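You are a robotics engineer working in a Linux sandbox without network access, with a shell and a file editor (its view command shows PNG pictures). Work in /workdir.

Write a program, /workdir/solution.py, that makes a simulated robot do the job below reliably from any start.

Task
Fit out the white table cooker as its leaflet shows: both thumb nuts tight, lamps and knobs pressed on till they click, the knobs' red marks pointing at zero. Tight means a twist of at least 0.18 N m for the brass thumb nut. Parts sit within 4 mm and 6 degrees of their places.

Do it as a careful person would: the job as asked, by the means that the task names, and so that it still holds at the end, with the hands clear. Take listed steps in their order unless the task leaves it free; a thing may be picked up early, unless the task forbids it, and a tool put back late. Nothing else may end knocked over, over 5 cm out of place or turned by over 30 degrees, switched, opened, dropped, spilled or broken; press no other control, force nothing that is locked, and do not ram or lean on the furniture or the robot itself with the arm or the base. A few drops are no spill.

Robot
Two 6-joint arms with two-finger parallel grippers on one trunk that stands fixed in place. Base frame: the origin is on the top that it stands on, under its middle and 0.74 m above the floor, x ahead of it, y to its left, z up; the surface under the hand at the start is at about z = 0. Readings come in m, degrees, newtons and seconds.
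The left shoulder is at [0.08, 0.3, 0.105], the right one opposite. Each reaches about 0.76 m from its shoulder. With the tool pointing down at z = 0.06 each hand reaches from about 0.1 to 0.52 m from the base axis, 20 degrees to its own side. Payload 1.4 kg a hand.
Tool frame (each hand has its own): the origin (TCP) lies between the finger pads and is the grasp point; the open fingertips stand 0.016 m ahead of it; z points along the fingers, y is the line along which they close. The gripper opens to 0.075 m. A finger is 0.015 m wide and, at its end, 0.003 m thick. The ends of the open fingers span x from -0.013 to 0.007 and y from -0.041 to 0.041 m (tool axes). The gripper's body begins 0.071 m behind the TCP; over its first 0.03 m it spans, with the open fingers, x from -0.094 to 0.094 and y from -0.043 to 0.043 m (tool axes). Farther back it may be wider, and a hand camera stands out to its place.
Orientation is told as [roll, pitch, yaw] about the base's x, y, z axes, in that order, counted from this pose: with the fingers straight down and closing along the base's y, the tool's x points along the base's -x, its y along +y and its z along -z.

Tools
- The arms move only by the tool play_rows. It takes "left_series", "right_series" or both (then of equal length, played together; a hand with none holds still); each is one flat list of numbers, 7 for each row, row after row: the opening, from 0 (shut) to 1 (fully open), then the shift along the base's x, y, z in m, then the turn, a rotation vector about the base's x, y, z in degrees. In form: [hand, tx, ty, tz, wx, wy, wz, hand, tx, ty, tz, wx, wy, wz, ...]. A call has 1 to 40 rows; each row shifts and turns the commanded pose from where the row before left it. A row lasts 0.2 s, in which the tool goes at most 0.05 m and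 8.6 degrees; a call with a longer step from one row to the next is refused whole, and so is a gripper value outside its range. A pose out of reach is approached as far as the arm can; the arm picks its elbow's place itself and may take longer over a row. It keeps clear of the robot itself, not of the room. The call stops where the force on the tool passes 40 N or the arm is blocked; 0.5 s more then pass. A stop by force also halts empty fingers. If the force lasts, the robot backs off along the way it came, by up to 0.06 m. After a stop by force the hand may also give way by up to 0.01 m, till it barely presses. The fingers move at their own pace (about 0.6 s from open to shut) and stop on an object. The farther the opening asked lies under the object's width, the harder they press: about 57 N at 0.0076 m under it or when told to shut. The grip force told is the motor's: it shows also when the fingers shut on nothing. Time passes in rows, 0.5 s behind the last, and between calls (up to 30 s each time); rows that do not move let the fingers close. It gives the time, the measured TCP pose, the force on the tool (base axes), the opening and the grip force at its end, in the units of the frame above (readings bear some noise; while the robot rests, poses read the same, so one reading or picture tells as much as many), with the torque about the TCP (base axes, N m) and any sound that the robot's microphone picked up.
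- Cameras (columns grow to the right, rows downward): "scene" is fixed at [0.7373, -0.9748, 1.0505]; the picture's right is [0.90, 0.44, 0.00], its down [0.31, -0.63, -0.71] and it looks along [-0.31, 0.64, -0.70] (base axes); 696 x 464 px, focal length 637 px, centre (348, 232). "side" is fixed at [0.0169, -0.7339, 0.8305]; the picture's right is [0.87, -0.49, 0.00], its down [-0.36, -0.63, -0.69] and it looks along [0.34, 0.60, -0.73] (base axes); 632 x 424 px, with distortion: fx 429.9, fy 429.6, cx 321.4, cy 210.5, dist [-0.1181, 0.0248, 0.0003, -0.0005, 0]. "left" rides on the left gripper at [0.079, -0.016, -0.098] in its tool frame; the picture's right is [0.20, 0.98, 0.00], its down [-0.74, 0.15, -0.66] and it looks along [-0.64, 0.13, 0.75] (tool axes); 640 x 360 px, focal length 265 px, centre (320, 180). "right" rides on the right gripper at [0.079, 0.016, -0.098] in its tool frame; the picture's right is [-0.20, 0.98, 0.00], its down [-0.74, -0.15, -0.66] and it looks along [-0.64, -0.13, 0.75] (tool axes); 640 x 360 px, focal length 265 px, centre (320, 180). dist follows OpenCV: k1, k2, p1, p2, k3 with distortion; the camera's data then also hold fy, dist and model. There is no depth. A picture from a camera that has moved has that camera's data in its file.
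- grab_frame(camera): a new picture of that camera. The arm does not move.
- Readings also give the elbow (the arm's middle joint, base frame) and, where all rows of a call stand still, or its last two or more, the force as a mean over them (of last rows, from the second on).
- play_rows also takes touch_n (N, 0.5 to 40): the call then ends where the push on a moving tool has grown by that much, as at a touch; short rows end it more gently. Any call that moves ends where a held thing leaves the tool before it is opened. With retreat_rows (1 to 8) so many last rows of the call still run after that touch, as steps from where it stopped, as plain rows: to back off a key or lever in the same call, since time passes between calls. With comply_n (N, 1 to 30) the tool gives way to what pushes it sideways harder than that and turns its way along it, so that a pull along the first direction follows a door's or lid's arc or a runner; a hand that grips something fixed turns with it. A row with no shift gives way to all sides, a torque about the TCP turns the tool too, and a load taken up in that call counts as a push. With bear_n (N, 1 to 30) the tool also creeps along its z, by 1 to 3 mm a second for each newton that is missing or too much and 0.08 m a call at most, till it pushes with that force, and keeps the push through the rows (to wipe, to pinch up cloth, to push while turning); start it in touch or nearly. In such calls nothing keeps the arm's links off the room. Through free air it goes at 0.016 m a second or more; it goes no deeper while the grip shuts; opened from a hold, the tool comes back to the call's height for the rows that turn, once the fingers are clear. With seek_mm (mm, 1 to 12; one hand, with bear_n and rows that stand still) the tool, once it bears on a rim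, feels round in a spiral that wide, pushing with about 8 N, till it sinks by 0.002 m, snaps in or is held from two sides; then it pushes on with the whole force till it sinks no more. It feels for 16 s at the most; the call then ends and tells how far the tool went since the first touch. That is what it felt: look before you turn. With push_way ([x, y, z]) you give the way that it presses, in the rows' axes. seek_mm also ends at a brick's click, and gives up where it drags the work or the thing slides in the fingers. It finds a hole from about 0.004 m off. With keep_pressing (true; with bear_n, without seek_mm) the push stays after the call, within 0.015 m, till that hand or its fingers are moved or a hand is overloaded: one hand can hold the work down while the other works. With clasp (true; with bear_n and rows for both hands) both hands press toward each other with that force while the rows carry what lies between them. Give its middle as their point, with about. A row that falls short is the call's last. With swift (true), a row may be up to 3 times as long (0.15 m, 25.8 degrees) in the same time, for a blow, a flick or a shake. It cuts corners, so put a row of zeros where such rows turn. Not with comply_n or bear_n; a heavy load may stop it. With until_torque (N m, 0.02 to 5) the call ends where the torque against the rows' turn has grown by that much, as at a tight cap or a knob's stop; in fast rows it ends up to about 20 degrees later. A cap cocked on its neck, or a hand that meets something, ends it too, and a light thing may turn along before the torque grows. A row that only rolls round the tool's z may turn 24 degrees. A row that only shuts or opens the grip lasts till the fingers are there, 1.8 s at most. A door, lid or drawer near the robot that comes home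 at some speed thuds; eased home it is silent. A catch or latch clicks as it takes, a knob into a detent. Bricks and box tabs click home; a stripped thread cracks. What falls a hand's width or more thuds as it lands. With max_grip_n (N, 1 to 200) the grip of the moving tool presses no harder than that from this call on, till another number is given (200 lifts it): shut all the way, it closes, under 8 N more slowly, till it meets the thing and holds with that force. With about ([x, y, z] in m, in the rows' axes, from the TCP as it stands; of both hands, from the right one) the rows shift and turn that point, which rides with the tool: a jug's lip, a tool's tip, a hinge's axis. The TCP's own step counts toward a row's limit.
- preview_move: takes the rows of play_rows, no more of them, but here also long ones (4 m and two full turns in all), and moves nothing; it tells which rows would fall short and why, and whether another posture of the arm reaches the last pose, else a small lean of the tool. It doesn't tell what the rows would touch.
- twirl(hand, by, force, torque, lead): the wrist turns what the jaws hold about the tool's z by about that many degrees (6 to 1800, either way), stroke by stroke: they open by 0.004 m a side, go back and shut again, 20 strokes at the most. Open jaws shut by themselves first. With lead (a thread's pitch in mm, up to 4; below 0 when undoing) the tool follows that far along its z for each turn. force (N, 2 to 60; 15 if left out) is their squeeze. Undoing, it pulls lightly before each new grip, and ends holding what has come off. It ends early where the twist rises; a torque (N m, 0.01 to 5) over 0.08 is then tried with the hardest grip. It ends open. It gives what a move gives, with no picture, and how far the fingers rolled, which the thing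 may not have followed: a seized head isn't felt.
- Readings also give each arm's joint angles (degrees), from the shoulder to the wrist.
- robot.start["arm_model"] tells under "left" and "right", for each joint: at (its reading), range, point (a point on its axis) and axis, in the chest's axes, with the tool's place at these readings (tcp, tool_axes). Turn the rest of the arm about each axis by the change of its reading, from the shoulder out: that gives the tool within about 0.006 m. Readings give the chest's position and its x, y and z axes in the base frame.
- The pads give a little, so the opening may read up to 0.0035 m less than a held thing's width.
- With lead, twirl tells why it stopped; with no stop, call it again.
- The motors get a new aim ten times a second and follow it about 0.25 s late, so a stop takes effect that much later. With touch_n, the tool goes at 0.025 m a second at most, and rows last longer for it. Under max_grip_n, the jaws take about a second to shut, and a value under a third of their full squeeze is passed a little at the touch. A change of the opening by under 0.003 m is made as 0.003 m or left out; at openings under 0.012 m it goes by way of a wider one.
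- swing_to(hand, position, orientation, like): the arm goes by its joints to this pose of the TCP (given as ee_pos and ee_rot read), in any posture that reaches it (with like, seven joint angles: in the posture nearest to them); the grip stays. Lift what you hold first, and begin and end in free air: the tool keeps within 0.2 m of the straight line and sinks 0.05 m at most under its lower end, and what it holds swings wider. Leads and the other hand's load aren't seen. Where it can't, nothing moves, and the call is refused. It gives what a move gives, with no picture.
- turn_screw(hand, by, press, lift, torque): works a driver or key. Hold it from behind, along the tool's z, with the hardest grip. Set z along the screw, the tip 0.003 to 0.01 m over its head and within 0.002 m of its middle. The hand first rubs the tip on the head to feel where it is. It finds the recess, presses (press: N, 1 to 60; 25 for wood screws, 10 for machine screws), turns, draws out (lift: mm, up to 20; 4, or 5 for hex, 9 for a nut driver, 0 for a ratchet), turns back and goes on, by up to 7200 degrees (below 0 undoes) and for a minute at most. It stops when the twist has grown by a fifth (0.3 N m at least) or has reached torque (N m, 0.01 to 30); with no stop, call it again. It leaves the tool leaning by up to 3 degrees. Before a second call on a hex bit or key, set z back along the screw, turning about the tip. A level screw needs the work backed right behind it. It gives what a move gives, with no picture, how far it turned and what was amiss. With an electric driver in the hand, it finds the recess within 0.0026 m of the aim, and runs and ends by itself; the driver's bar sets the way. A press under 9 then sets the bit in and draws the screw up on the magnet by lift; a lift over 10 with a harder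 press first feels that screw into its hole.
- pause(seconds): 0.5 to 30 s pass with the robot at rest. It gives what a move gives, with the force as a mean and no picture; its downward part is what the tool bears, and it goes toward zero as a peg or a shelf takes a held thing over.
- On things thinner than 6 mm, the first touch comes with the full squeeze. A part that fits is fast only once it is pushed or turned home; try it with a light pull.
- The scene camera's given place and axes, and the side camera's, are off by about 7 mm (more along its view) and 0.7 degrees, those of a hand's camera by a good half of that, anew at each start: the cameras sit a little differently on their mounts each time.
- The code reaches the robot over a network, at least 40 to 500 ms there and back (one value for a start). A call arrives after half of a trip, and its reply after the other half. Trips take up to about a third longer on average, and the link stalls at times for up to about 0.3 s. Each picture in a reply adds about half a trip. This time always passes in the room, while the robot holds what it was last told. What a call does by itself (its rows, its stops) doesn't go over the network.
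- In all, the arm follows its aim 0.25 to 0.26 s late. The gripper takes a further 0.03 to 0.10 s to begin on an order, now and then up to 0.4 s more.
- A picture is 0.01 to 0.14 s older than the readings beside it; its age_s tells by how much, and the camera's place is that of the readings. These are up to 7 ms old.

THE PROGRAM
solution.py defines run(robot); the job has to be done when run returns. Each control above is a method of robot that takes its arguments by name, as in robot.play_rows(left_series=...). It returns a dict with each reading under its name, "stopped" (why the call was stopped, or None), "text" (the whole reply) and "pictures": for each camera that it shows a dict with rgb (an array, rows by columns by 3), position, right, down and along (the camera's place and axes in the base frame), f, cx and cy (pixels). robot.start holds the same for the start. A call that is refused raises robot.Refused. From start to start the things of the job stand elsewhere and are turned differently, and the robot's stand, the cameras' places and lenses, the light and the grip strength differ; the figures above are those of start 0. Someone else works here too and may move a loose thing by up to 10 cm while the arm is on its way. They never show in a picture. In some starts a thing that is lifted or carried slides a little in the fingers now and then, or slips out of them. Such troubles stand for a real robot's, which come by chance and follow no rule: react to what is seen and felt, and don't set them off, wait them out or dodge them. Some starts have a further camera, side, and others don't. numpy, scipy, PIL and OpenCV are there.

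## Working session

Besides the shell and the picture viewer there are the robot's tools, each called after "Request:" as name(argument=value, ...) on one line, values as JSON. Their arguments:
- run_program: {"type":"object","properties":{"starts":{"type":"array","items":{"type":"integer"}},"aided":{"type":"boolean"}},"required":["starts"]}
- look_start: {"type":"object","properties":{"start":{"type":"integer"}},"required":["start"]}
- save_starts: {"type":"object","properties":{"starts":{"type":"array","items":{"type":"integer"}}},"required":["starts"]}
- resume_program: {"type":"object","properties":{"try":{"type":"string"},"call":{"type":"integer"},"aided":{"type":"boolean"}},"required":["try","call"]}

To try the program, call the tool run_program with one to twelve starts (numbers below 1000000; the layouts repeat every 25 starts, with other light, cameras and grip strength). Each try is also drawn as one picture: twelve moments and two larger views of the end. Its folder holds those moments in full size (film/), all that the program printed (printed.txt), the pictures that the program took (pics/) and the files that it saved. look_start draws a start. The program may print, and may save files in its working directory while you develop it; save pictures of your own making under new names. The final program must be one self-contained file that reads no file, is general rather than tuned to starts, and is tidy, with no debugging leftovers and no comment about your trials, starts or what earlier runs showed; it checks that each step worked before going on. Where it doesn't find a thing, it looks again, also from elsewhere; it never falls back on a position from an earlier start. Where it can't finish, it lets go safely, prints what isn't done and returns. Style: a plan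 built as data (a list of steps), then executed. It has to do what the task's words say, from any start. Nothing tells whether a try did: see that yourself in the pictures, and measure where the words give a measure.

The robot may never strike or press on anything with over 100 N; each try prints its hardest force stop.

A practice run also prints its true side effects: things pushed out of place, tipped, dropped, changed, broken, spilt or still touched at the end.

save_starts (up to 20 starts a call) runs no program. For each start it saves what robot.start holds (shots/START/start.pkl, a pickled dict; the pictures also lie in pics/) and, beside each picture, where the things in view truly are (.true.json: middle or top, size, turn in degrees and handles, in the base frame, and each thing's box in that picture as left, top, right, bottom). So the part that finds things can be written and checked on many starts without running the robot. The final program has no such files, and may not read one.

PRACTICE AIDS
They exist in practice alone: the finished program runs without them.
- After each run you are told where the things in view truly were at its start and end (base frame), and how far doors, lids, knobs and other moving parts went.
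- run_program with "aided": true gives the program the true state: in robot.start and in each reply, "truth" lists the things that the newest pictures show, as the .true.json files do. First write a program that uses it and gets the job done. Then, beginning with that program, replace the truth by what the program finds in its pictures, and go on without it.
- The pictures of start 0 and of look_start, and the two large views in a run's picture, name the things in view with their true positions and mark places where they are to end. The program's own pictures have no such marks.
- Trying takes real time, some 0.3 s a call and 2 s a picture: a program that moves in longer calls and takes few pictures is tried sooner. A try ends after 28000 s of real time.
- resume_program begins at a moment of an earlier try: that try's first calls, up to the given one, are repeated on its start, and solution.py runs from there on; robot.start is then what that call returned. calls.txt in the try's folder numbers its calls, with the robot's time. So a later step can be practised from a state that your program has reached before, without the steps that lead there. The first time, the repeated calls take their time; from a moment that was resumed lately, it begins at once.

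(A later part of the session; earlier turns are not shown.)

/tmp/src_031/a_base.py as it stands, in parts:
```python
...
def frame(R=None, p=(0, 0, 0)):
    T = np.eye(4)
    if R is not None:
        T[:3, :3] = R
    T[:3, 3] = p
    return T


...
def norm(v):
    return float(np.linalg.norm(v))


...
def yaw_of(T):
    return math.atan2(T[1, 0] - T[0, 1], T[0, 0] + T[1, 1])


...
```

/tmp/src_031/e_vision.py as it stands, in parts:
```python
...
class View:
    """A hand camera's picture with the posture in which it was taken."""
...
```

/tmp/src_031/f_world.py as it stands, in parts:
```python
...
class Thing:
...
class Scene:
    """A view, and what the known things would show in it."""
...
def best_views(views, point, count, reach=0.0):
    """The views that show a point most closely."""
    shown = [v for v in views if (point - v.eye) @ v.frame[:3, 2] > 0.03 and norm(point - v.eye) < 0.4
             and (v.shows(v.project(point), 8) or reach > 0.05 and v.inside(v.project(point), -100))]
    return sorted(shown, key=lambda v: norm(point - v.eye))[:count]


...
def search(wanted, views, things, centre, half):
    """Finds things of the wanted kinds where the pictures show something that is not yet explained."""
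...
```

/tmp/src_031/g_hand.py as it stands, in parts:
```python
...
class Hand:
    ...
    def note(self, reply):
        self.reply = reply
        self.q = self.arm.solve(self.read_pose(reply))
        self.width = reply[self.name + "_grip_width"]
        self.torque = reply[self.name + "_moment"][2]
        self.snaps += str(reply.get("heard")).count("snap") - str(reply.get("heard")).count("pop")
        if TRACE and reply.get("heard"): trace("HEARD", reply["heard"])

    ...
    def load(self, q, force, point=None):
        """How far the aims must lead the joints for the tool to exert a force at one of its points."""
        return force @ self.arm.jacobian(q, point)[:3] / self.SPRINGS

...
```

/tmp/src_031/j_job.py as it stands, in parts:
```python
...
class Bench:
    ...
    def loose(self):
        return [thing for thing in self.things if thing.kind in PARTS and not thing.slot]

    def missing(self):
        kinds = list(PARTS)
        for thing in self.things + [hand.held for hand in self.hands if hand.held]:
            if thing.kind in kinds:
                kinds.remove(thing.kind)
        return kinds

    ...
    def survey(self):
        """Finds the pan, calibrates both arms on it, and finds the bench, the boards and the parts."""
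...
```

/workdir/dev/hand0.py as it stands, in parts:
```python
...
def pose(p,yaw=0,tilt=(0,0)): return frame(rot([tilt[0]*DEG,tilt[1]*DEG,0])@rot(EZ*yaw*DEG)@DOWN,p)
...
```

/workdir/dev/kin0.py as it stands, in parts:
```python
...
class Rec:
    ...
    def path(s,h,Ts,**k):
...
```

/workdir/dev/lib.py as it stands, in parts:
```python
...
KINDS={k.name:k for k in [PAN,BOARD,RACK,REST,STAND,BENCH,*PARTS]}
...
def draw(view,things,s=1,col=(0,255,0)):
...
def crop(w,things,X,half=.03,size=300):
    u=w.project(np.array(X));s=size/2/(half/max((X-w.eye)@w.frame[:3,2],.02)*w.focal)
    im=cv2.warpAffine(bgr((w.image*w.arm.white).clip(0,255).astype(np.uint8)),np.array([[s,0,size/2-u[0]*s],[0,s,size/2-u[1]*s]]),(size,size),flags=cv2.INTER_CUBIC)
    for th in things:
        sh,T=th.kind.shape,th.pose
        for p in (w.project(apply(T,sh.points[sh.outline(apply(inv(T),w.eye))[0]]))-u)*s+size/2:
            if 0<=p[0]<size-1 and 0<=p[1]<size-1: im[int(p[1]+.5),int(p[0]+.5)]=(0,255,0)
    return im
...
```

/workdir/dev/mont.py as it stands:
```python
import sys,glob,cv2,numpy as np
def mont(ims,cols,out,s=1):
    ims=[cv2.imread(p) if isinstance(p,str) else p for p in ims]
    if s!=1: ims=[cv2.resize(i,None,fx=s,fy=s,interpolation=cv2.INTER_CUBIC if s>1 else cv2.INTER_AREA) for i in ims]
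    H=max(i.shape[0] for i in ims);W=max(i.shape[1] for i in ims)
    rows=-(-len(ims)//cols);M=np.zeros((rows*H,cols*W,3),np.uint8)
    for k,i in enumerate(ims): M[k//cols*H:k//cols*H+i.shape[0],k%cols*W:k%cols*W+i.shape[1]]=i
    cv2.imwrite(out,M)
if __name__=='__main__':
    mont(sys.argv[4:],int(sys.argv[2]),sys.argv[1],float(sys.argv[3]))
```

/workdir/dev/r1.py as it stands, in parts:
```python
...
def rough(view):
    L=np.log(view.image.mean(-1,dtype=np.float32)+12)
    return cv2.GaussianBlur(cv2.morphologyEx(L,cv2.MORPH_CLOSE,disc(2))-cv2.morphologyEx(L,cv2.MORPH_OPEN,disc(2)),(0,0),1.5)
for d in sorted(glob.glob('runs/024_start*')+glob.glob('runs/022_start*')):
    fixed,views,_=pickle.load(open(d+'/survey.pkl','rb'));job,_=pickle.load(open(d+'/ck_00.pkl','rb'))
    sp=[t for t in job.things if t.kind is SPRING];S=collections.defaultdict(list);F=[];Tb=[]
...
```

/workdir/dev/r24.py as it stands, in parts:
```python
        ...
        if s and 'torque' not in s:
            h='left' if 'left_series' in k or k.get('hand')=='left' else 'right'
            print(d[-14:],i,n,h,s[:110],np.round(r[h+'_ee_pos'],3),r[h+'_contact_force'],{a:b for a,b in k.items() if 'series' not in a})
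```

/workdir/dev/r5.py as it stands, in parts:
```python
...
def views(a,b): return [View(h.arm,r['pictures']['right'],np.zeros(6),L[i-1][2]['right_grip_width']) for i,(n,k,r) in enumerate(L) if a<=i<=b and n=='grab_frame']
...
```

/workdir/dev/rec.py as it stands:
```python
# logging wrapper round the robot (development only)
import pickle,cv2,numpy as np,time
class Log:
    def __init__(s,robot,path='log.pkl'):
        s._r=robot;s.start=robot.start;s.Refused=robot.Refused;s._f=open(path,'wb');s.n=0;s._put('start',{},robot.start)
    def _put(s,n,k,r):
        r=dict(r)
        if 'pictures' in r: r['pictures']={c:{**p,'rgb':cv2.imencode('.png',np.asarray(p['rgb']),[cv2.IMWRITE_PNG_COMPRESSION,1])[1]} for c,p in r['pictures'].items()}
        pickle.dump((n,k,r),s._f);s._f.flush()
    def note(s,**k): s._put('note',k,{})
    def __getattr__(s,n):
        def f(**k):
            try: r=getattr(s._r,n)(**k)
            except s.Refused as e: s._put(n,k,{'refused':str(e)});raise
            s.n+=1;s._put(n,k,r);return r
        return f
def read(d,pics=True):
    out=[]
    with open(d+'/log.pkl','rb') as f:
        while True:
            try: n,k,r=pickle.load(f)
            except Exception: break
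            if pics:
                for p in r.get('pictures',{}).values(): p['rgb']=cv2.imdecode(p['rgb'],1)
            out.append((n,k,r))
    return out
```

```bash
cd /workdir && export OMP_NUM_THREADS=1 && python3 - <<'EOF'
import sys; sys.path.insert(0,'/workdir/dev')
from rec import read
import numpy as np
L=[e for e in read('runs/032_start165',False) if 'refused' not in e[2]]
for i in [142,143,144,145,146,147,148,149,150,151,178,179,181,182,183,184,185,186,188]:
    n,k,r=L[i]
    if n=='grab_frame': continue
    print(i,n,np.round(r.get('right_ee_pos',0),4),r.get('right_ee_rot'),r.get('right_contact_force'),r.get('right_joint angles'),r.get('stopped'), len(k.get('right_series',[]))//7, r['t'])
    extra=[l for l in r['text'].split('\n') if not l.startswith(('t:','left_','right_','chest'))]
    print('     ',extra)
EOF
```

```text
142 play_rows [ 0.1512 -0.4088  0.0782] [-1.6, 44.4, -160.6] [0.2, -1.9, -1.5] [-106.1, -5.3, 0.0, 142.2, 74.0, 56.4, 44.4] None 22 290.3
      ["right hand out of reach, approached as far as the arm can: row 20 (row 20: the arm would meet the robot's body; short by 0.023 m and 1.0 degrees)", "right joints allow a turn about the tool's z of: [0.0, -60.0]"]
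143 play_rows [ 0.1512 -0.4088  0.0782] [-1.6, 44.4, -160.7] [0.4, -0.4, -0.9] [-106.1, -5.3, 0.0, 142.2, 74.0, 56.4, 44.4] None 1 291.1
      ["right joints allow a turn about the tool's z of: [0.0, -60.0]"]
144 swing_to [ 0.1512 -0.4086  0.0781] [-1.7, 44.4, -160.7] [0.3, -0.8, 0.8] [-106.0, -5.2, 0.0, 142.2, 74.0, 56.4, 44.4] None 0 292.9
      []
145 play_rows [ 0.1505 -0.4088  0.0769] [-2.4, 45.0, -161.4] [0.4, -0.1, -0.2] [-106.5, -4.2, 0.0, 142.2, 73.9, 56.4, 44.0] None 4 293.9
      ["right hand out of reach, approached as far as the arm can: row 2 (row 2: the arm would meet the robot's body; short by 0.019 m and 0.0 degrees)", "right joints allow a turn about the tool's z of: [0.0, -60.0]"]
146 play_rows [ 0.1505 -0.4089  0.0769] [-2.4, 45.0, -161.4] [0.8, 0.0, 0.5] [-106.5, -4.2, 0.0, 142.2, 73.9, 56.4, 44.0] None 1 294.8
      ["right joints allow a turn about the tool's z of: [0.0, -60.0]"]
147 swing_to [ 0.1506 -0.4087  0.0769] [-2.5, 44.9, -161.3] [0.6, 0.3, -0.2] [-106.4, -4.2, 0.0, 142.2, 73.9, 56.4, 44.1] None 0 296.7
      []
148 play_rows [ 0.1502 -0.4099  0.0766] [-2.0, 44.8, -161.3] [0.6, 0.1, 0.5] [-106.6, -4.3, 0.0, 142.2, 73.6, 56.3, 44.2] None 4 297.7
      ["right hand out of reach, approached as far as the arm can: row 2 (row 2: the arm would meet the robot's body; short by 0.016 m and 1.0 degrees)", "right joints allow a turn about the tool's z of: [0.0, -60.0]"]
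149 play_rows [ 0.1503 -0.4098  0.076 ] [-2.0, 44.8, -161.3] [-0.1, 0.2, 0.9] [-106.5, -4.3, 0.0, 142.4, 73.4, 56.3, 44.2] None 10 298.6
      ["right hand out of reach, approached as far as the arm can: row 1 (row 1: the arm would meet the robot's body; short by 0.006 m and 1.0 degrees)", "right joints allow a turn about the tool's z of: [0.0, -60.0]"]
150 play_rows [ 0.1502 -0.4098  0.076 ] [-2.0, 44.8, -161.4] [-0.3, -0.3, 0.8] [-106.6, -4.3, 0.0, 142.4, 73.4, 56.3, 44.2] None 1 300.0
      ["right joints allow a turn about the tool's z of: [0.0, -60.0]"]
151 play_rows [ 0.1518 -0.4112  0.1047] [-2.1, 44.8, -161.9] [-0.7, 0.7, -0.9] [-106.2, -8.4, 0.0, 138.4, 81.1, 55.8, 45.1] None 3 301.2
      ["right joints allow a turn about the tool's z of: [30.0, -70.0]"]
178 play_rows [ 0.109  -0.4225  0.0556] [1.4, -3.0, 172.0] [-0.9, 1.3, 0.1] [-82.7, -36.7, 0.0, 144.7, 71.4, 93.2, 105.3] None 40 360.1
      ["right joints allow a turn about the tool's z of: [0.0, -110.0]"]
179 play_rows [ 0.1089 -0.4226  0.0546] [1.2, -3.0, 172.0] [0.0, 0.1, 0.6] [-82.7, -36.4, 0.0, 144.8, 71.2, 93.2, 105.3] None 1 360.9
      ["right joints allow a turn about the tool's z of: [0.0, -110.0]"]
181 play_rows [ 0.1089 -0.4225  0.0546] [1.2, -3.0, 172.0] [-0.1, 0.7, 0.2] [-82.7, -36.4, 0.0, 144.8, 71.3, 93.2, 105.3] None 3 362.0
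      ["right hand out of reach, approached as far as the arm can: row 1 (row 1: the arm would meet the robot's body; short by 0.015 m and 1.0 degrees)", "right joints allow a turn about the tool's z of: [0.0, -110.0]"]
182 play_rows [ 0.1074 -0.4215  0.1179] [2.4, -3.2, 171.6] [0.5, 0.4, -0.3] [-82.5, -37.2, 0.0, 130.7, 85.1, 93.8, 105.8] None 4 363.5
      ["right joints allow a turn about the tool's z of: [10.0, -260.0]"]
183 play_rows [ 0.1068 -0.4223  0.1298] [2.6, -3.2, 171.6] [1.1, 0.6, -0.1] [-82.9, -36.6, 0.0, 127.7, 87.2, 93.8, 105.3] None 6 364.3
      ['right hand out of reach, approached as far as the arm can: row 1 (row 1: joint 4 at its end (1 is at the shoulder); short by 0.014 m and 0.0 degrees)', "right joints allow a turn about the tool's z of: [0.0, -240.0]"]
184 swing_to [ 0.107  -0.423   0.1306] [3.1, -3.0, 171.5] [-0.4, -0.1, 0.7] [-83.0, -36.9, 0.0, 127.7, 87.1, 93.7, 105.4] None 0 366.5
      []
185 play_rows [ 0.1114 -0.4261  0.0584] [-2.0, 2.0, -8.6] [0.2, 0.3, 1.2] [-51.6, -23.2, 0.0, 138.5, 64.7, 92.8, -43.0] None 40 375.2
      ["right joints allow a turn about the tool's z of: [20.0, -60.0]"]
186 play_rows [ 0.1108 -0.4259  0.0542] [-1.9, 2.1, -8.6] [1.1, -0.2, 0.6] [-51.7, -22.8, 0.0, 139.3, 63.8, 92.8, -43.1] None 1 376.0
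      ["right joints allow a turn about the tool's z of: [20.0, -60.0]"]
188 play_rows [ 0.1097 -0.4255  0.0247] [-1.9, 2.4, -9.0] [-0.9, -0.3, 0.6] [-51.8, -20.5, 0.0, 145.1, 55.9, 93.0, -42.8] None 3 377.7
      ["right joints allow a turn about the tool's z of: [10.0, -60.0]"]
```

```bash
cd /workdir && export OMP_NUM_THREADS=1 && cat > dev/r25.py <<'EOF'
# search in recorded rescan views: run ck first last cx cy [hx hy]
from lib import *
import lib,rec
lib.TRACE=2
d='runs/'+sys.argv[1];job,_=pickle.load(open(d+'/ck_%02d.pkl'%int(sys.argv[2]),'rb'))
L=[e for e in rec.read(d,False) if 'refused' not in e[2]];views=[]
for m in range(int(sys.argv[3]),int(sys.argv[4])+1):
    if L[m][0]!='grab_frame': continue
    h=[x for x in job.hands if x.name==L[m][1]['camera']][0];h.note(L[m-1][2]);p=L[m][2]['pictures'][h.name];p['rgb']=cv2.imdecode(p['rgb'],1);views.append(View(h.arm,p,h.way,h.width))
c=np.array(list(map(float,sys.argv[5:7])))
t0=time.time();F=search(job.missing(),views,job.things,c,(.13,.17));print([(f.kind.name,f.middle,f.pose[2,:3],yaw_of(f.pose)/DEG,f.support) for f in F],time.time()-t0)
ims=[draw(v,F+job.loose()) for v in views];ims+=[ims[0]*0]*(-len(ims)%2);cv2.imwrite('v/a.png',np.vstack([np.hstack(ims[k:k+2]) for k in range(0,len(ims),2)]))
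EOF
python3 dev/r25.py 032_start166 5 162 173 0.408 -0.358
```

```text
peak [ 351. -347.   25.] 1.5 None
peak [ 351. -353.   15.] 0.5 None
[] 1.0354535579681396
```

View /workdir/v/a.png

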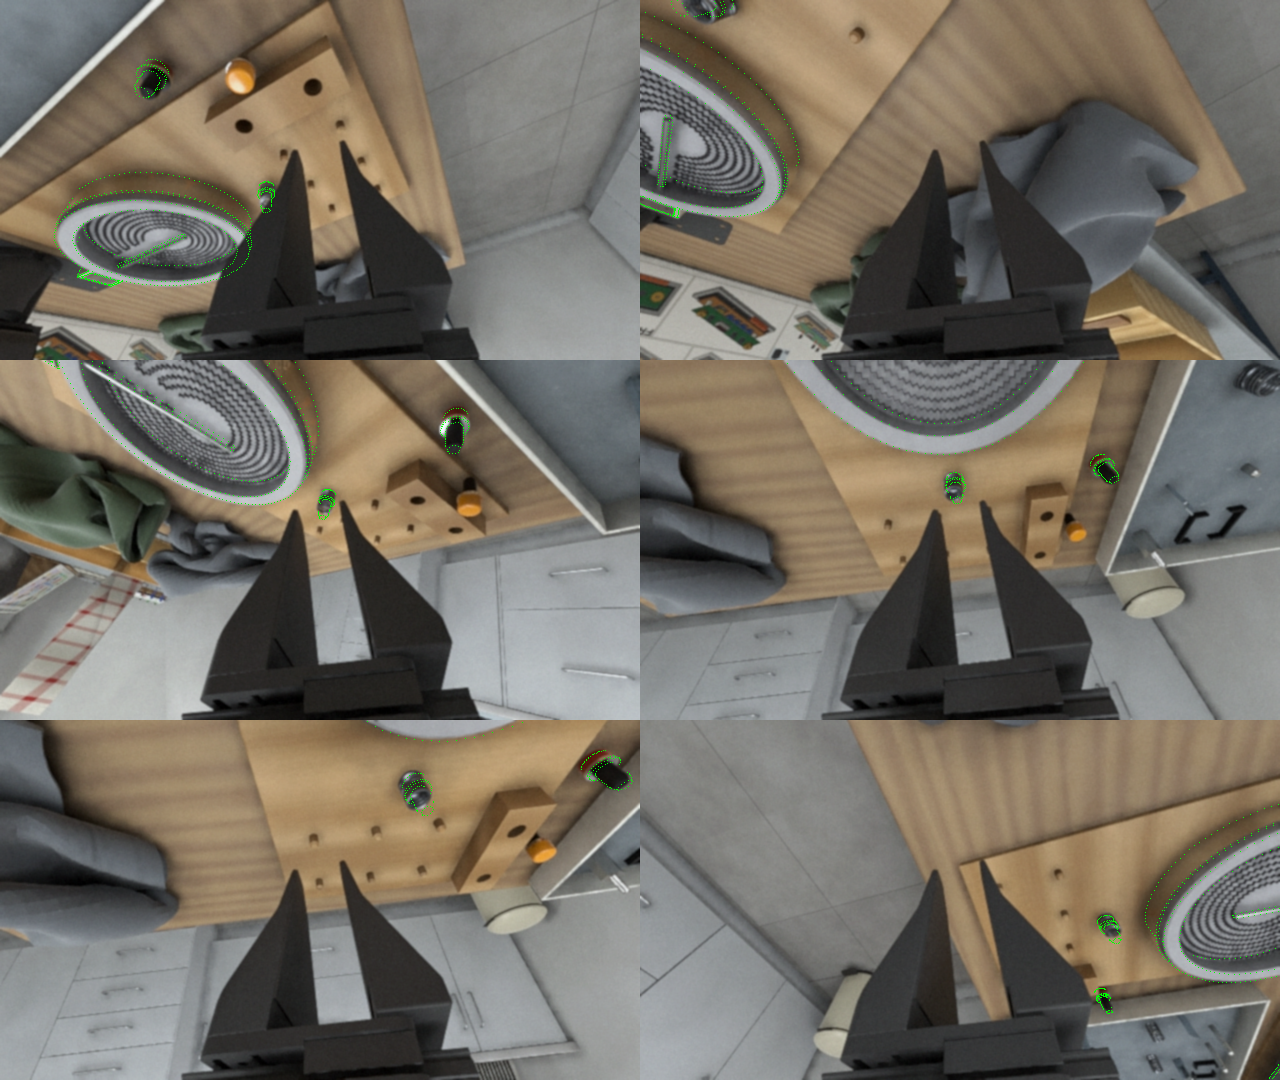

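```bash
cd /workdir && export OMP_NUM_THREADS=1 && cat > dev/r26.py <<'EOF'
# re-run the survey's search verbosely
from lib import *
import lib
lib.TRACE=2
d=glob.glob('runs/'+sys.argv[1])[0]
fixed,views,_=pickle.load(open(d+'/survey.pkl','rb'))
th=[Thing(KINDS[n],p) for n,p in fixed];F=search(PARTS,views,th,th[0].pose[:2,3]-(.03,0),(.23,.56))
if len(sys.argv)>2:
    X=np.array(list(map(float,sys.argv[2:5])));near=[min(F,key=lambda f:norm(f.middle-X))]
    vs=best_views(views,X,6);ims=[crop(v,near,X,.025,250) for v in vs]
    im2=[]
    for v in vs:
        class W: pass
        s=Scene(v,th);w=W();w.__dict__=dict(v.__dict__);w.image=np.repeat(s.rough[...,None]*200.,3,2);w.project=v.project;w.eye=v.eye;im2.append(crop(w,near,X,.025,250))
    cv2.imwrite('v/a.png',np.vstack([np.hstack(ims),np.hstack(im2)]))
EOF
python3 dev/r26.py 032_start166 0.359 -0.351 0.018 | grep -B8 -A3 "peak \[ 3[56].* -3[45]" | cut -c1-160; cat src/e_vision.py; sed -n 1,70p src/c_shape.py
```

```text
# ------------------------------------------------------------------------------------------------
# Pictures, and fitting shapes to their edges
# ------------------------------------------------------------------------------------------------

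def contrast_table():
    """For each pair of paints: the colour direction that tells them apart, the step along it, its certainty."""
    spread = [np.outer(c, c) * shade ** 2 + np.eye(3) * ((tint * c.mean()) ** 2 + 16)
              for c, shade, tint in zip(COLOUR, SHADE, 0.075 + 0.3 * WARMTH)]
    count = len(COLOUR)
    direction, step, sure = np.zeros((count, count, 3)), np.zeros((count, count)), np.zeros((count, count))
    for a, b in itertools.product(range(count), repeat=2):
        change = COLOUR[b] - COLOUR[a]
        best = np.linalg.solve(spread[a] + spread[b], change)
        sure[a, b] = math.sqrt(best @ change)
        direction[a, b] = unit(best if sure[a, b] > 1 else np.ones(3))
        step[a, b] = direction[a, b] @ change if sure[a, b] > 1 else 45
    return direction, step, sure


def tones(rgb):
    """Log brightness, warmth and greenness of colours."""
    r, g, b = np.moveaxis(np.log(rgb + np.float32(12)), -1, 0)
    return np.stack([(r + g + b) / 3, r - b, g - (r + b) / 2], -1)


TONE_LOW, TONE_STEP, TONE_COUNT = np.array([2.5, -1.4, -0.7]), np.array([0.1, 0.025, 0.0125]), np.array([32, 144, 112])


def likelihood_table():
    """Log likelihood of each tone under each paint, with long tails and a floor."""
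    grid = TONE_LOW + (np.indices(TONE_COUNT).reshape(3, -1).T + 0.5) * TONE_STEP
    table = []
    for usual, spread, warming in zip(tones(COLOUR), np.c_[SHADE, WARMTH, GREENNESS], WARMING):
        off = grid - usual
        off[:, 2] -= off[:, 1] * usual[2] * usual[1] / (usual[1] ** 2 + 0.1)
        off[:, 1] -= warming * off[:, 0]
        density = (1 + np.sum((off / spread) ** 2, 1) / 8) ** -5.5 / spread.prod()
        table.append(np.log(density + 0.6).astype(np.float32))
    table[PAINT["room"]] = np.max([table[PAINT[name]] for name in ("room", "table", "board", "edge")], 0)
    return np.array(table)


DIRECTION, STEP, SURE = contrast_table()
LIKELY = likelihood_table()
CREASED = [PAINT[name] for name in ("white", "yellow", "ceramic", "brass")]
MIRRORS = [PAINT[name] for name in ("steel", "shine", "wall", "mirror")]


def camera_frame(picture):
    axes = Rotation.from_matrix(np.c_[picture["right"], picture["down"], picture["along"]])
    return frame(axes.as_matrix(), picture["position"])


class View:
    """A hand camera's picture with the posture in which it was taken."""

    def __init__(self, arm, picture, way, width):
        self.arm, self.way, self.width = arm, way.copy(), width
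        self.q = arm.solve(camera_frame(picture) @ inv(arm.mount_drawn))
        self.image = cv2.GaussianBlur(np.ascontiguousarray(picture["rgb"], np.uint8), (0, 0), 0.6)
        self.size = np.array(self.image.shape[1::-1])
        self.focal, self.centre = picture["f"], np.array([picture["cx"], picture["cy"]]) - 0.5
        self.refresh()

    def refresh(self):
        """Takes over the arm's present calibration and masks the gripper."""
        self.tool = self.arm.tool(self.q, self.way)
        self.frame = self.tool @ self.arm.mount
        self.eye = self.frame[:3, 3]
        mask = np.zeros(self.image.shape[:2], np.uint8)
        for solid in gripper_solids(self.width):
            corners = self.project(apply(self.tool, np.vstack([solid.low, solid.high])))
            cv2.fillConvexPoly(mask, cv2.convexHull(np.round(corners).clip(-3000, 3000).astype(np.int32)), 1)
        self.gripper = mask > 0
        self.blocked = cv2.dilate(mask, np.ones((7, 7), np.uint8)) > 0

    def project(self, X):
        local = (X - self.eye) @ self.frame[:3, :3]
        return local[..., :2] / np.maximum(local[..., 2:], 0.005) * self.focal + self.centre

    def rays(self, uv):
        return unit(np.concatenate([(uv - self.centre) / self.focal, uv[..., :1] * 0 + 1], -1) @ self.frame[:3, :3].T)

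    def inside(self, uv, border=3):
        return np.all((uv >= border) & (uv < self.size - 1 - border), -1)

    def shows(self, uv, border=3):
        """Which places lie in the picture and clear of the gripper."""
        at = np.round(uv).clip(0, self.size - 1).astype(int)
        return self.inside(uv, border) & ~self.blocked[at[..., 1], at[..., 0]]

    def colours(self, uv):
        flat = uv.reshape(-1, 2).astype(np.float32)
        padded = np.resize(flat, (len(flat) // 1024 + 1, 1024, 2))
        found = cv2.remap(self.image, padded, None, cv2.INTER_LINEAR, borderMode=cv2.BORDER_REPLICATE)
        return found.reshape(-1, 3)[:len(flat)].reshape(uv.shape[:-1] + (3,)) * self.arm.white


def bare_table(_view, rays):
    """Stands in for the surroundings where nothing is known of them."""
    return np.full(len(rays), FAR), np.full(len(rays), PAINT["table"])


class Edges:
    """The edge samples of a shape in one view, each matched with the picture's nearest fitting edge."""

    def __init__(self, view, shape, T, around=bare_table, masked=True):
        self.view = view
        uv = view.project(apply(T, shape.points))
        k, cross, inner, outer = shape.outline(apply(inv(T), view.eye), view.shows(uv) if masked else view.inside(uv))
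        X = apply(T, shape.points[k])
        cross = cross @ T[:3, :3].T
        distance = np.linalg.norm(X - view.eye, axis=1)
        depth, paint = around(view, unit(X - view.eye + cross * 0.7 * MM))
        outer = np.where(outer < 0, paint, outer)
        weight = np.where(inner == outer, 0.4 * np.isin(inner, CREASED), np.where(SURE[inner, outer] > 1, 1.0, 0.2))
        weight[np.isin(inner, MIRRORS)] *= 0.3
        use = (depth > distance - 2.5 * MM) & (weight > 0)
        self.index, self.inner, self.outer, self.trust = k[use], inner[use], outer[use], weight[use]
        self.points, self.tangents, self.cross = shape.points[self.index], shape.tangents[self.index], cross[use]

    def match(self, T, reach):
        """Searches up to reach pixels across each sample."""
        view, X = self.view, apply(T, self.points)
        uv = view.project(X)
        along = unit(view.project(X + self.tangents @ T[:3, :3].T * 1e-4) - uv)
        normal = along[:, ::-1] * [-1, 1]
        normal *= np.sign(np.sum(normal * (view.project(X + self.cross * 1e-4) - uv), 1))[:, None]
        offsets = np.arange(-reach - 1, reach + 1.01, 0.5)
        line = uv[:, None] + offsets[:, None] * normal[:, None]
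        profile = view.colours(line + np.array([-1.0, 0, 1])[:, None, None, None] * along[:, None]).mean(0)
        profile = np.einsum("nsc,nc->ns", profile, DIRECTION[self.inner, self.outer])
        slope = profile[:, 2:] - profile[:, :-2]
        slope = np.where(SURE[self.inner, self.outer][:, None] > 1, slope, np.abs(slope))
        enough = np.clip(0.13 * STEP[self.inner, self.outer], 4, 20)[:, None]
        before, here, after = slope[:, :-2], slope[:, 1:-1], slope[:, 2:]
        offsets = offsets[2:-2]
        merit = np.where((here >= before) & (here > after), np.minimum(here, enough + 0.3 * here), 0)
        j = (merit * np.exp(-0.5 * (offsets / reach) ** 2)).argmax(1)
        i = np.arange(len(j))
        a, b, c = before[i, j], here[i, j], after[i, j]
        offset = offsets[j] + (0.25 * (a - c) / np.minimum(a - 2 * b + c, -1e-6)).clip(-0.5, 0.5)
        self.normal, self.target = normal, uv + offset[:, None] * normal
        self.weight = self.trust * np.clip(merit[i, j] / enough[:, 0], 0, 1) ** 2

    def misfit(self, T):
        """Pixels between samples and their matches, and their change with a step of the pose."""
        view, X = self.view, apply(T, self.points)
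        uv = view.project(X)
        depth = (X - view.eye) @ view.frame[:3, 2]
        pull = np.c_[self.normal * view.focal, -np.sum(self.normal * (uv - view.centre), 1)]
        pull = pull @ view.frame[:3, :3].T / depth[:, None]
        return np.sum((uv - self.target) * self.normal, 1), np.c_[pull, np.cross(X - T[:3, 3], pull)]


class Fit:
    """A shape's pose fitted to views; support is the share of its edges that the pictures bear out."""

    def __init__(self, shape, T, views, firmness, reaches, around=bare_table, prior=None, masked=True):
        prior = T if prior is None else prior
        drawn_at = None
        for reach in reaches:
            if drawn_at is None or np.any(np.abs(gap(T, drawn_at)) > np.repeat([1.5 * MM, 3 * DEG], 3)):
                self.edges = [Edges(view, shape, T, around, masked) for view in views]
                self.edges, drawn_at = [e for e in self.edges if len(e.points) > 3], T
            for e in self.edges:
                e.match(T, reach)
            for _ in range(3):
                H, g = np.zeros((6, 6)), np.zeros(6)
                for e in self.edges:
                    misfit, slopes = e.misfit(T)
                    weight = e.weight / (1 + (misfit / max(reach / 3, 0.8)) ** 2) ** 2 / max(1, reach / 3) ** 2
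                    H += slopes.T @ (slopes * weight[:, None])
                    g += slopes.T @ (weight * misfit)
                T = moved(T, -np.linalg.solve(H + firmness, g + firmness @ gap(T, prior)))
        self.pose, self.information = T, H
        self.count = sum(e.trust.sum() for e in self.edges)
        borne = sum(np.sum(e.weight * np.exp(-0.5 * e.misfit(T)[0] ** 2)) for e in self.edges)
        self.support = borne / (self.count + 1e-9)


def sighting(view, shape, T, doubt, reaches, guess=np.zeros(6), **options):
    """Where the camera truly was, told by a shape at the known pose T: frame, information and the fit."""
    lever = np.eye(6)
    lever[:3, 3:] = np.cross(np.eye(3), T[:3, 3] - view.eye).T
    back = np.linalg.inv(lever)
    firmness = back.T @ np.linalg.inv(doubt) @ back
    fit = Fit(shape, moved(T, -lever @ guess), [view], firmness, reaches, prior=T, **options)
    return T @ inv(fit.pose) @ view.frame, lever.T @ fit.information @ lever / 0.8 ** 2, fit


# ------------------------------------------------------------------------------------------------
# Paints, and shapes made of painted convex solids
# ------------------------------------------------------------------------------------------------

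# Usual colour; spread of log brightness, of warmth (red to blue) and of greenness; warmth gained with brightness.
PAINTS = {
    "table": ((105, 88, 70), 0.34, 0.06, 0.020, -0.02),
    "board": ((133, 108, 80), 0.36, 0.07, 0.020, -0.05),
    "edge": ((80, 60, 40), 0.35, 0.10, 0.022, 0.0),
    "bore": ((33, 24, 17), 0.45, 0.30, 0.080, 0.2),
    "room": ((135, 135, 133), 0.35, 0.09, 0.025, 0.0),
    "finger": ((52, 52, 51), 0.35, 0.05, 0.018, 0.0),
    "rim": ((190, 190, 185), 0.22, 0.04, 0.015, -0.06),
    "wall": ((104, 102, 96), 0.28, 0.08, 0.015, -0.1),
    "floor": ((110, 118, 124), 0.20, 0.025, 0.013, -0.03),
    "black": ((29, 28, 27), 0.38, 0.12, 0.025, 0.05),
    "steel": ((77, 84, 88), 0.25, 0.07, 0.015, 0.1),
    "shine": ((135, 137, 137), 0.33, 0.07, 0.015, 0.0),
    "mirror": ((102, 87, 68), 0.36, 0.20, 0.025, -0.1),
    "plate": ((125, 130, 133), 0.33, 0.07, 0.018, 0.0),
    "spring": ((70, 68, 68), 0.42, 0.12, 0.020, -0.1),
    "yellow": ((160, 134, 40), 0.36, 0.20, 0.045, -0.25),
    "brass": ((132, 103, 35), 0.40, 0.20, 0.04, -0.4),
    "white": ((160, 158, 152), 0.33, 0.06, 0.015, -0.15),
    "ceramic": ((122, 117, 107), 0.36, 0.06, 0.015, -0.12),
    "lid": ((114, 108, 101), 0.28, 0.04, 0.015, -0.12),
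    "case": ((34, 29, 24), 0.28, 0.13, 0.025, 0.0),
    "blue": ((74, 96, 142), 0.34, 0.18, 0.028, 0.5),
    "red": ((180, 59, 51), 0.28, 0.16, 0.06, -0.55),
    "orange": ((203, 141, 46), 0.24, 0.20, 0.035, -0.7),
    "amber": ((125, 78, 14), 0.36, 0.30, 0.07, -0.1),
    "ruby": ((115, 38, 26), 0.34, 0.20, 0.08, -0.2),
    "ring": ((168, 169, 174), 0.20, 0.03, 0.013, -0.05),
    "coil": ((105, 106, 110), 0.33, 0.03, 0.015, 0.0),
    "liner": ((75, 74, 75), 0.33, 0.08, 0.016, 0.0),
    "panel": ((68, 68, 71), 0.32, 0.04, 0.016, 0.0),
}
PAINT = {name: k for k, name in enumerate(PAINTS)}
COLOUR, SHADE, WARMTH, GREENNESS, WARMING = (np.array(column, float) for column in zip(*PAINTS.values()))


class Solid:
    """A convex solid between two rings of corners, with a paint for its sides and one for its top."""

    def __init__(self, low, high, paint, top=None, smooth=False, step=1.5 * MM, hollow=False):
        self.low, self.high = np.array(low, float), np.array(high, float)
        self.paint, self.top, self.smooth, self.step, self.hollow = paint, top or paint, smooth, step, hollow

    def at(self, T):
        return Solid(apply(T, self.low), apply(T, self.high), self.paint, self.top, self.smooth, self.step)


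def box(x, y, z, paint, **options):
    """A box from its ranges in millimetres."""
    ring = [(x[0], y[0]), (x[1], y[0]), (x[1], y[1]), (x[0], y[1])]
    low, high = (np.array([(a, b, c) for a, b in ring]) * MM for c in z)
    return Solid(low, high, paint, **options)


def drum(radius, z, paint, centre=(0, 0), taper=0.0, sides=16, **options):
    """An upright cylinder, cone or (with few sides) prism; millimetres."""
    a = np.arange(sides) * 2 * math.pi / sides
    smooth = sides > 8
    grow = 2 / (1 + math.cos(math.pi / sides)) if smooth else 1
    low, high = (np.c_[centre[0] + r * grow * np.cos(a), centre[1] + r * grow * np.sin(a), np.full(sides, c)] * MM
                 for r, c in zip((radius, radius - taper), z))
    return Solid(low, high, paint, smooth=smooth, **options)
```

View /workdir/v/a.png

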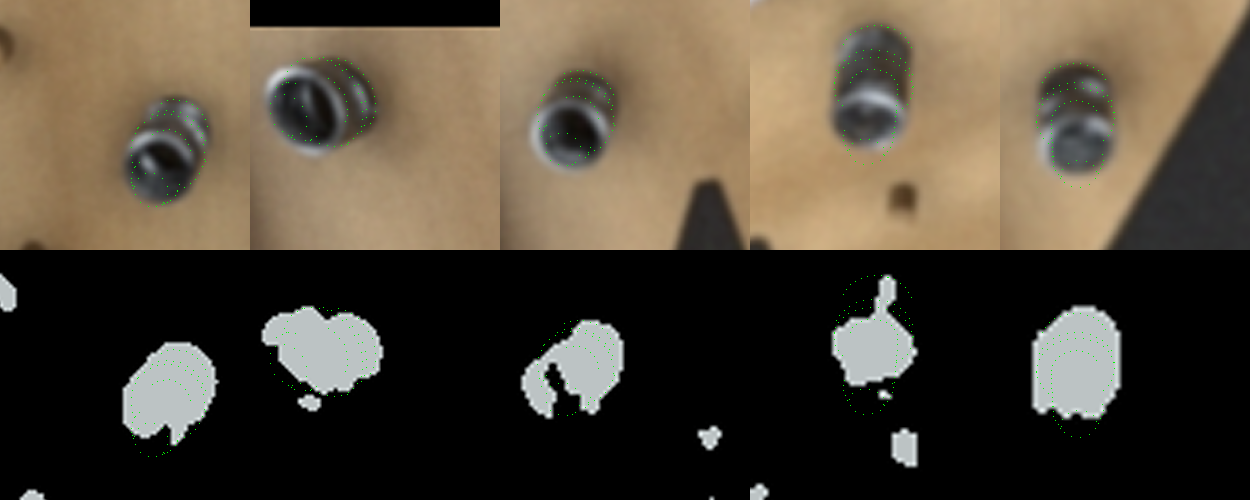

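```bash
cd /workdir && export OMP_NUM_THREADS=1 && python3 dev/r26.py 032_start166 | cut -c1-160 | awk '/peak/ && !/None/ || /try/ || /peak \[ ?3[456]/' | tail -70; python3 - <<'EOF'
import sys; sys.path.insert(0,'/workdir/dev')
from lib import *
job,_=pickle.load(open('runs/032_start166/ck_00.pkl','rb'))
for t in job.loose(): print(t.kind.name,(t.middle/MM).round(),t.pose[2,:3].round(2),round(t.support,2),round(t.mean,1))
EOF
```

```text
   try capacitor [408. 252.  21.] [-0.  1. -0.] gain 9846 mean 4.61 support 0.61 count 402
   try capacitor [408. 251.  21.] [-0.  1. -0.] gain 9934 mean 4.65 support 0.58 count 399
   try capacitor [411. 252.  19.] [0.98 0.15 0.16] gain 9257 mean 3.27 support 0.43 count 409
   try capacitor [412. 252.  15.] [ 1.  0. -0.] gain 8350 mean 3.06 support 0.49 count 410
peak [412. 244.  29.] 3.5 capacitor
   try energy regulator [466. 428.  34.] [-0.    0.01  1.  ] gain 28332 mean 3.64 support 0.85 count 1545
   try energy regulator [466. 428.  34.] [-0.    0.01  1.  ] gain 28346 mean 3.65 support 0.85 count 1545
peak [454. 430.  29.] 3.3 energy regulator
   try knob [384. 359.  17.] [-0. -0.  1.] gain 16046 mean 4.09 support 0.75 count 518
   try knob [384. 359.  17.] [-0. -0.  1.] gain 16150 mean 4.12 support 0.74 count 518
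   try knob [385. 359.  25.] [ 0.97 -0.23 -0.  ] gain 13508 mean 4.42 support 0.29 count 432
   try terminal block [388. 354.  17.] [-0. -0. -1.] gain 8296 mean 2.03 support 0.19 count 572
   try terminal block [388. 361.  17.] [-0. -0. -1.] gain 7470 mean 1.73 support 0.22 count 629
   try terminal block [383. 354.  17.] [ 0.  0. -1.] gain 10460 mean 2.50 support 0.22 count 528
peak [391. 370.  15.] 3.4 knob
   try support spring [ 449. -404.   17.] [ 0. -0.  1.] gain 3016 mean 2.83 support 0.76 count 170
   try support spring [ 453. -407.   15.] [ 1.   -0.01  0.  ] gain 2953 mean 2.43 support 0.36 count 232
   try red lamp [ 449. -403.   21.] [ 0. -0. -1.] gain 1849 mean 1.72 support 0.42 count 348
peak [ 451. -405.   15.] 3.1 support spring
   try support spring [ 403. -304.   18.] [ 0. -0.  1.] gain 2969 mean 3.08 support 0.79 count 158
   try red lamp [ 404. -305.   21.] [ 0. -0. -1.] gain 2226 mean 2.38 support 0.25 count 259
   try support spring [ 405. -305.   15.] [ 1.  0. -0.] gain 1690 mean 1.49 support 0.36 count 149
peak [ 400. -306.   15.] 3.2 support spring
   try support spring [ 396. -416.   18.] [ 0. -0.  1.] gain 2853 mean 3.28 support 0.80 count 113
   try support spring [ 398. -415.   17.] [1.   0.   0.05] gain 2668 mean 2.76 support 0.46 count 125
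peak [ 397. -417.   29.] 3.2 support spring
   try thumb nut [359. 249.  19.] [-0.37 -0.02 -0.93] gain 11038 mean 4.81 support 0.53 count 488
   try thumb nut [360. 249.  15.] [0. 0. 1.] gain 10564 mean 4.60 support 0.80 count 350
   try thumb nut [360. 249.  15.] [ 0. -0.  1.] gain 10543 mean 4.60 support 0.80 count 343
   try thumb nut [360. 248.  15.] [0. 0. 1.] gain 10536 mean 4.58 support 0.80 count 349
   try thumb nut [359. 247.  20.] [ 0.6   0.23 -0.76] gain 10406 mean 4.44 support 0.51 count 475
   try thumb nut [361. 249.  17.] [0.57 0.1  0.81] gain 10306 mean 4.74 support 0.53 count 371
peak [364. 244.  15.] 3.2 thumb nut
   try terminal block [409. 313.  18.] [ 0. -0.  1.] gain 18820 mean 4.21 support 0.79 count 739
   try terminal block [409. 313.  18.] [ 0. -0.  1.] gain 18850 mean 4.22 support 0.79 count 739
   try terminal block [409. 313.  18.] [-0.  0.  1.] gain 18777 mean 4.16 support 0.79 count 739
peak [415. 307.  29.] 3.2 terminal block
   try thumb nut [362. 303.  17.] [0.58 0.06 0.81] gain 11042 mean 4.82 support 0.58 count 410
   try thumb nut [361. 303.  15.] [-0.  0.  1.] gain 10950 mean 4.62 support 0.78 count 396
   try thumb nut [360. 304.  15.] [ 0. -0. -1.] gain 9945 mean 4.08 support 0.43 count 485
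   try thumb nut [363. 305.  21.] [ 1.   -0.01 -0.  ] gain 8711 mean 4.70 support 0.39 count 375
peak [367. 307.  15.] 3.3 thumb nut
   try energy regulator [473. 352.  32.] [0. 0. 1.] gain 18114 mean 2.54 support 0.79 count 1372
   try energy regulator [473. 352.  32.] [0. 0. 1.] gain 18093 mean 2.54 support 0.79 count 1372
   try energy regulator [466. 351.  36.] [-0.03 -0.35  0.93] gain 12572 mean 1.83 support 0.30 count 1251
   try energy regulator [469. 352.  38.] [-0.27 -0.03  0.96] gain 11428 mean 1.72 support 0.42 count 1242
peak [463. 361.  29.] 3.0 energy regulator
   try red lamp [ 359. -224.   14.] [-0. -0. -1.] gain 3057 mean 2.76 support 0.79 count 243
peak [ 358. -222.   21.] 2.8 red lamp
   try support spring [ 478. -273.   10.] [ 0. -0.  1.] gain 2516 mean 3.18 support 0.66 count 103
   try support spring [ 478. -273.   10.] [-0.  0.  1.] gain 2258 mean 2.89 support 0.74 count 105
   try support spring [ 476. -271.   13.] [ 0.96 -0.02 -0.29] gain 1977 mean 2.40 support 0.48 count 103
   try support spring [ 473. -272.   13.] [ 1.    0.02 -0.04] gain 2037 mean 2.81 support 0.57 count 67
peak [ 478. -276.    7.] 2.7 support spring
   try support spring [ 351. -448.   10.] [-0.  0.  1.] gain 3559 mean 4.02 support 0.83 count 97
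   try support spring [ 351. -448.   10.] [0. 0. 1.] gain 3195 mean 3.56 support 0.86 count 107
   try support spring [ 352. -449.    9.] [ 0.87 -0.36 -0.34] gain 2351 mean 2.44 support 0.55 count 97
peak [ 349. -447.   21.] 2.6 support spring
   try support spring [ 412. -569.    7.] [ 1.  0. -0.] gain 233 mean 0.38 support 0.01 count 41
   try support spring [162. 349.  15.] [1. 0. 0.] gain 265 mean 2.31 support 0.19 count 16
   try support spring [160. 352.  18.] [0. 0. 1.] gain 240 mean 1.88 support 0.05 count 17
   try support spring [179. 334.  18.] [-0. -0.  1.] gain -247 mean -0.27 support 0.56 count 25
   try support spring [239. 412.  18.] [ 0.02 -0.01  1.  ] gain -454 mean -2.31 support 0.70 count 9
   try support spring [ 152. -339.   17.] [-0. -0.  1.] gain 97 mean 0.73 support 0.24 count 7
   try support spring [ 146. -337.   15.] [1. 0. 0.] gain 257 mean 5.30 support 0.00 count 0
   try support spring [133. -88.   7.] [1. 0. 0.] gain 59 mean 3.07 support 0.76 count 5
   try support spring [130. -86.  10.] [-0.  0.  1.] gain 0 mean 0.00 support 0.66 count 8
   try support spring [157. 344.  18.] [-0. -0.  1.] gain 197 mean 2.06 support 0.53 count 4
   try support spring [161. 344.  15.] [ 1. -0.  0.] gain 176 mean 2.74 support 0.29 count 6
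   try support spring [196. 398.  18.] [ 0. -0.  1.] gain -158 mean -0.77 support 0.68 count 11
element [ 222. -338.   21.] [-0. -0.  1.] 0.76 4.9
element [231. 337.  22.] [-0.01  0.    1.  ] 0.7 4.9
control panel [128.  -2.  25.] [0.03 0.   1.  ] 0.87 5.1
knob [364. 414.  17.] [-0.  0.  1.] 0.79 4.5
orange lamp [ 351. -345.   21.] [-0. -0. -1.] 0.4 2.5
capacitor [408. 252.  19.] [ 0. -0.  1.] 0.84 4.8
energy regulator [466. 428.  34.] [-0.    0.01  1.  ] 0.85 3.4
knob [384. 359.  17.] [-0. -0.  1.] 0.74 4.3
support spring [ 449. -404.   17.] [ 0. -0.  1.] 0.76 2.7
support spring [ 403. -304.   18.] [ 0. -0.  1.] 0.79 3.1
support spring [ 396. -416.   18.] [ 0. -0.  1.] 0.8 3.3
thumb nut [360. 249.  15.] [ 0. -0.  1.] 0.8 4.4
terminal block [409. 313.  18.] [ 0. -0.  1.] 0.79 4.2
thumb nut [361. 303.  15.] [-0.  0.  1.] 0.78 4.5
energy regulator [473. 352.  32.] [0. 0. 1.] 0.79 2.4
red lamp [ 359. -224.   14.] [-0. -0. -1.] 0.79 2.8
support spring [ 478. -273.   10.] [ 0. -0.  1.] 0.66 3.2
support spring [ 351. -448.   10.] [-0.  0.  1.] 0.83 4.0
```

```bash
cd /workdir && export OMP_NUM_THREADS=1 && cat > dev/r27.py <<'EOF'
from lib import *
import rec,re
S=collections.defaultdict(list);bad=[];ok=[]
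for d in sorted(glob.glob('runs/02[4-9]_*')+glob.glob('runs/03[02]_*')):
    try:
        job,_=pickle.load(open(d+'/ck_00.pkl','rb'))
        for t in job.loose(): S[t.kind.name].append(round(t.support,2))
    except Exception as e: pass
    try: L=rec.read(d,False)
    except Exception: continue
    for i,(n,k,r) in enumerate(L):
        if n!='play_rows' or 'text' not in r: continue
        h='left' if 'left_series' in k else 'right'
        T=frame(Rotation.from_euler('xyz',r[h+'_ee_rot'],degrees=True).as_matrix()@DOWN,r[h+'_ee_pos'])
        m=re.search(r'as far as the arm can: (.*)',r['text'])
        if m: bad.append((d[5:],i,h,T,m.group(1),r[h+'_joint angles']))
        else: ok.append((d[5:],i,h,T,'',r[h+'_joint angles']))
for k,v in S.items(): print(k,len(v),sorted(float(x) for x in v)[:14])
pickle.dump((bad,ok),open('/tmp/reach.pkl','wb'))
C=collections.Counter(re.sub(r'[\d.]+ m|row \d+|and [\d.]+ deg','',b[4])[:70] for b in bad);print(C.most_common(12),len(ok))
for b in bad:
    if 'joint' not in b[4]: print(b[0],b[1],b[2],b[3][:3,3],b[5],b[4][:120])
EOF
python3 dev/r27.py | cut -c1-260 | head -70
```

```text
element 92 [0.42, 0.62, 0.63, 0.63, 0.64, 0.65, 0.65, 0.65, 0.65, 0.65, 0.65, 0.65, 0.65, 0.65]
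control panel 46 [0.51, 0.74, 0.78, 0.8, 0.82, 0.82, 0.82, 0.82, 0.83, 0.83, 0.83, 0.83, 0.84, 0.84]
energy regulator 92 [0.53, 0.54, 0.54, 0.58, 0.58, 0.63, 0.65, 0.66, 0.67, 0.67, 0.68, 0.69, 0.69, 0.7]
knob 92 [0.65, 0.66, 0.66, 0.66, 0.67, 0.67, 0.69, 0.69, 0.69, 0.69, 0.7, 0.7, 0.7, 0.71]
thumb nut 92 [0.58, 0.65, 0.65, 0.65, 0.7, 0.7, 0.72, 0.73, 0.73, 0.74, 0.74, 0.74, 0.75, 0.75]
support spring 275 [0.43, 0.44, 0.44, 0.44, 0.44, 0.45, 0.45, 0.45, 0.46, 0.47, 0.48, 0.48, 0.48, 0.48]
capacitor 46 [0.39, 0.53, 0.55, 0.61, 0.64, 0.65, 0.65, 0.66, 0.68, 0.69, 0.69, 0.7, 0.71, 0.73]
terminal block 46 [0.46, 0.52, 0.62, 0.63, 0.64, 0.65, 0.66, 0.69, 0.7, 0.73, 0.73, 0.74, 0.74, 0.74]
red lamp 46 [0.59, 0.6, 0.62, 0.63, 0.67, 0.68, 0.68, 0.69, 0.69, 0.7, 0.71, 0.71, 0.72, 0.72]
orange lamp 46 [0.4, 0.52, 0.59, 0.6, 0.64, 0.64, 0.67, 0.68, 0.68, 0.7, 0.7, 0.7, 0.71, 0.71]
[(" (: the arm would meet the robot's body; short by  rees)", 5), (' (: the arm would meet the other arm; short by  rees)', 3), (' (: joint 4 at its end (1 is at the shoulder); short by  rees)', 2)] 29577
028_start142 592 right [0.149 0.215 0.029] [77.1, 56.0, 0.0, 43.8, 71.4, 66.0, -81.7] row 1 (row 1: the arm would meet the other arm; short by 0.004 m and 1.0 degrees)
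028_start142 594 right [0.149 0.215 0.029] [77.1, 56.0, 0.0, 43.7, 71.3, 66.0, -81.7] row 1 (row 1: the arm would meet the other arm; short by 0.013 m and 0.0 degrees)
028_start142 595 right [0.149 0.215 0.029] [77.1, 56.0, 0.0, 43.7, 71.3, 66.0, -81.7] row 1 (row 1: the arm would meet the other arm; short by 0.011 m and 1.0 degrees)
032_start165 142 right [ 0.151 -0.409  0.078] [-106.1, -5.3, 0.0, 142.2, 74.0, 56.4, 44.4] row 20 (row 20: the arm would meet the robot's body; short by 0.023 m and 1.0 degrees)
032_start165 145 right [ 0.15  -0.409  0.077] [-106.5, -4.2, 0.0, 142.2, 73.9, 56.4, 44.0] row 2 (row 2: the arm would meet the robot's body; short by 0.019 m and 0.0 degrees)
032_start165 148 right [ 0.15  -0.41   0.077] [-106.6, -4.3, 0.0, 142.2, 73.6, 56.3, 44.2] row 2 (row 2: the arm would meet the robot's body; short by 0.016 m and 1.0 degrees)
032_start165 149 right [ 0.15  -0.41   0.076] [-106.5, -4.3, 0.0, 142.4, 73.4, 56.3, 44.2] row 1 (row 1: the arm would meet the robot's body; short by 0.006 m and 1.0 degrees)
032_start165 181 right [ 0.109 -0.422  0.055] [-82.7, -36.4, 0.0, 144.8, 71.3, 93.2, 105.3] row 1 (row 1: the arm would meet the robot's body; short by 0.015 m and 1.0 degrees)
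```

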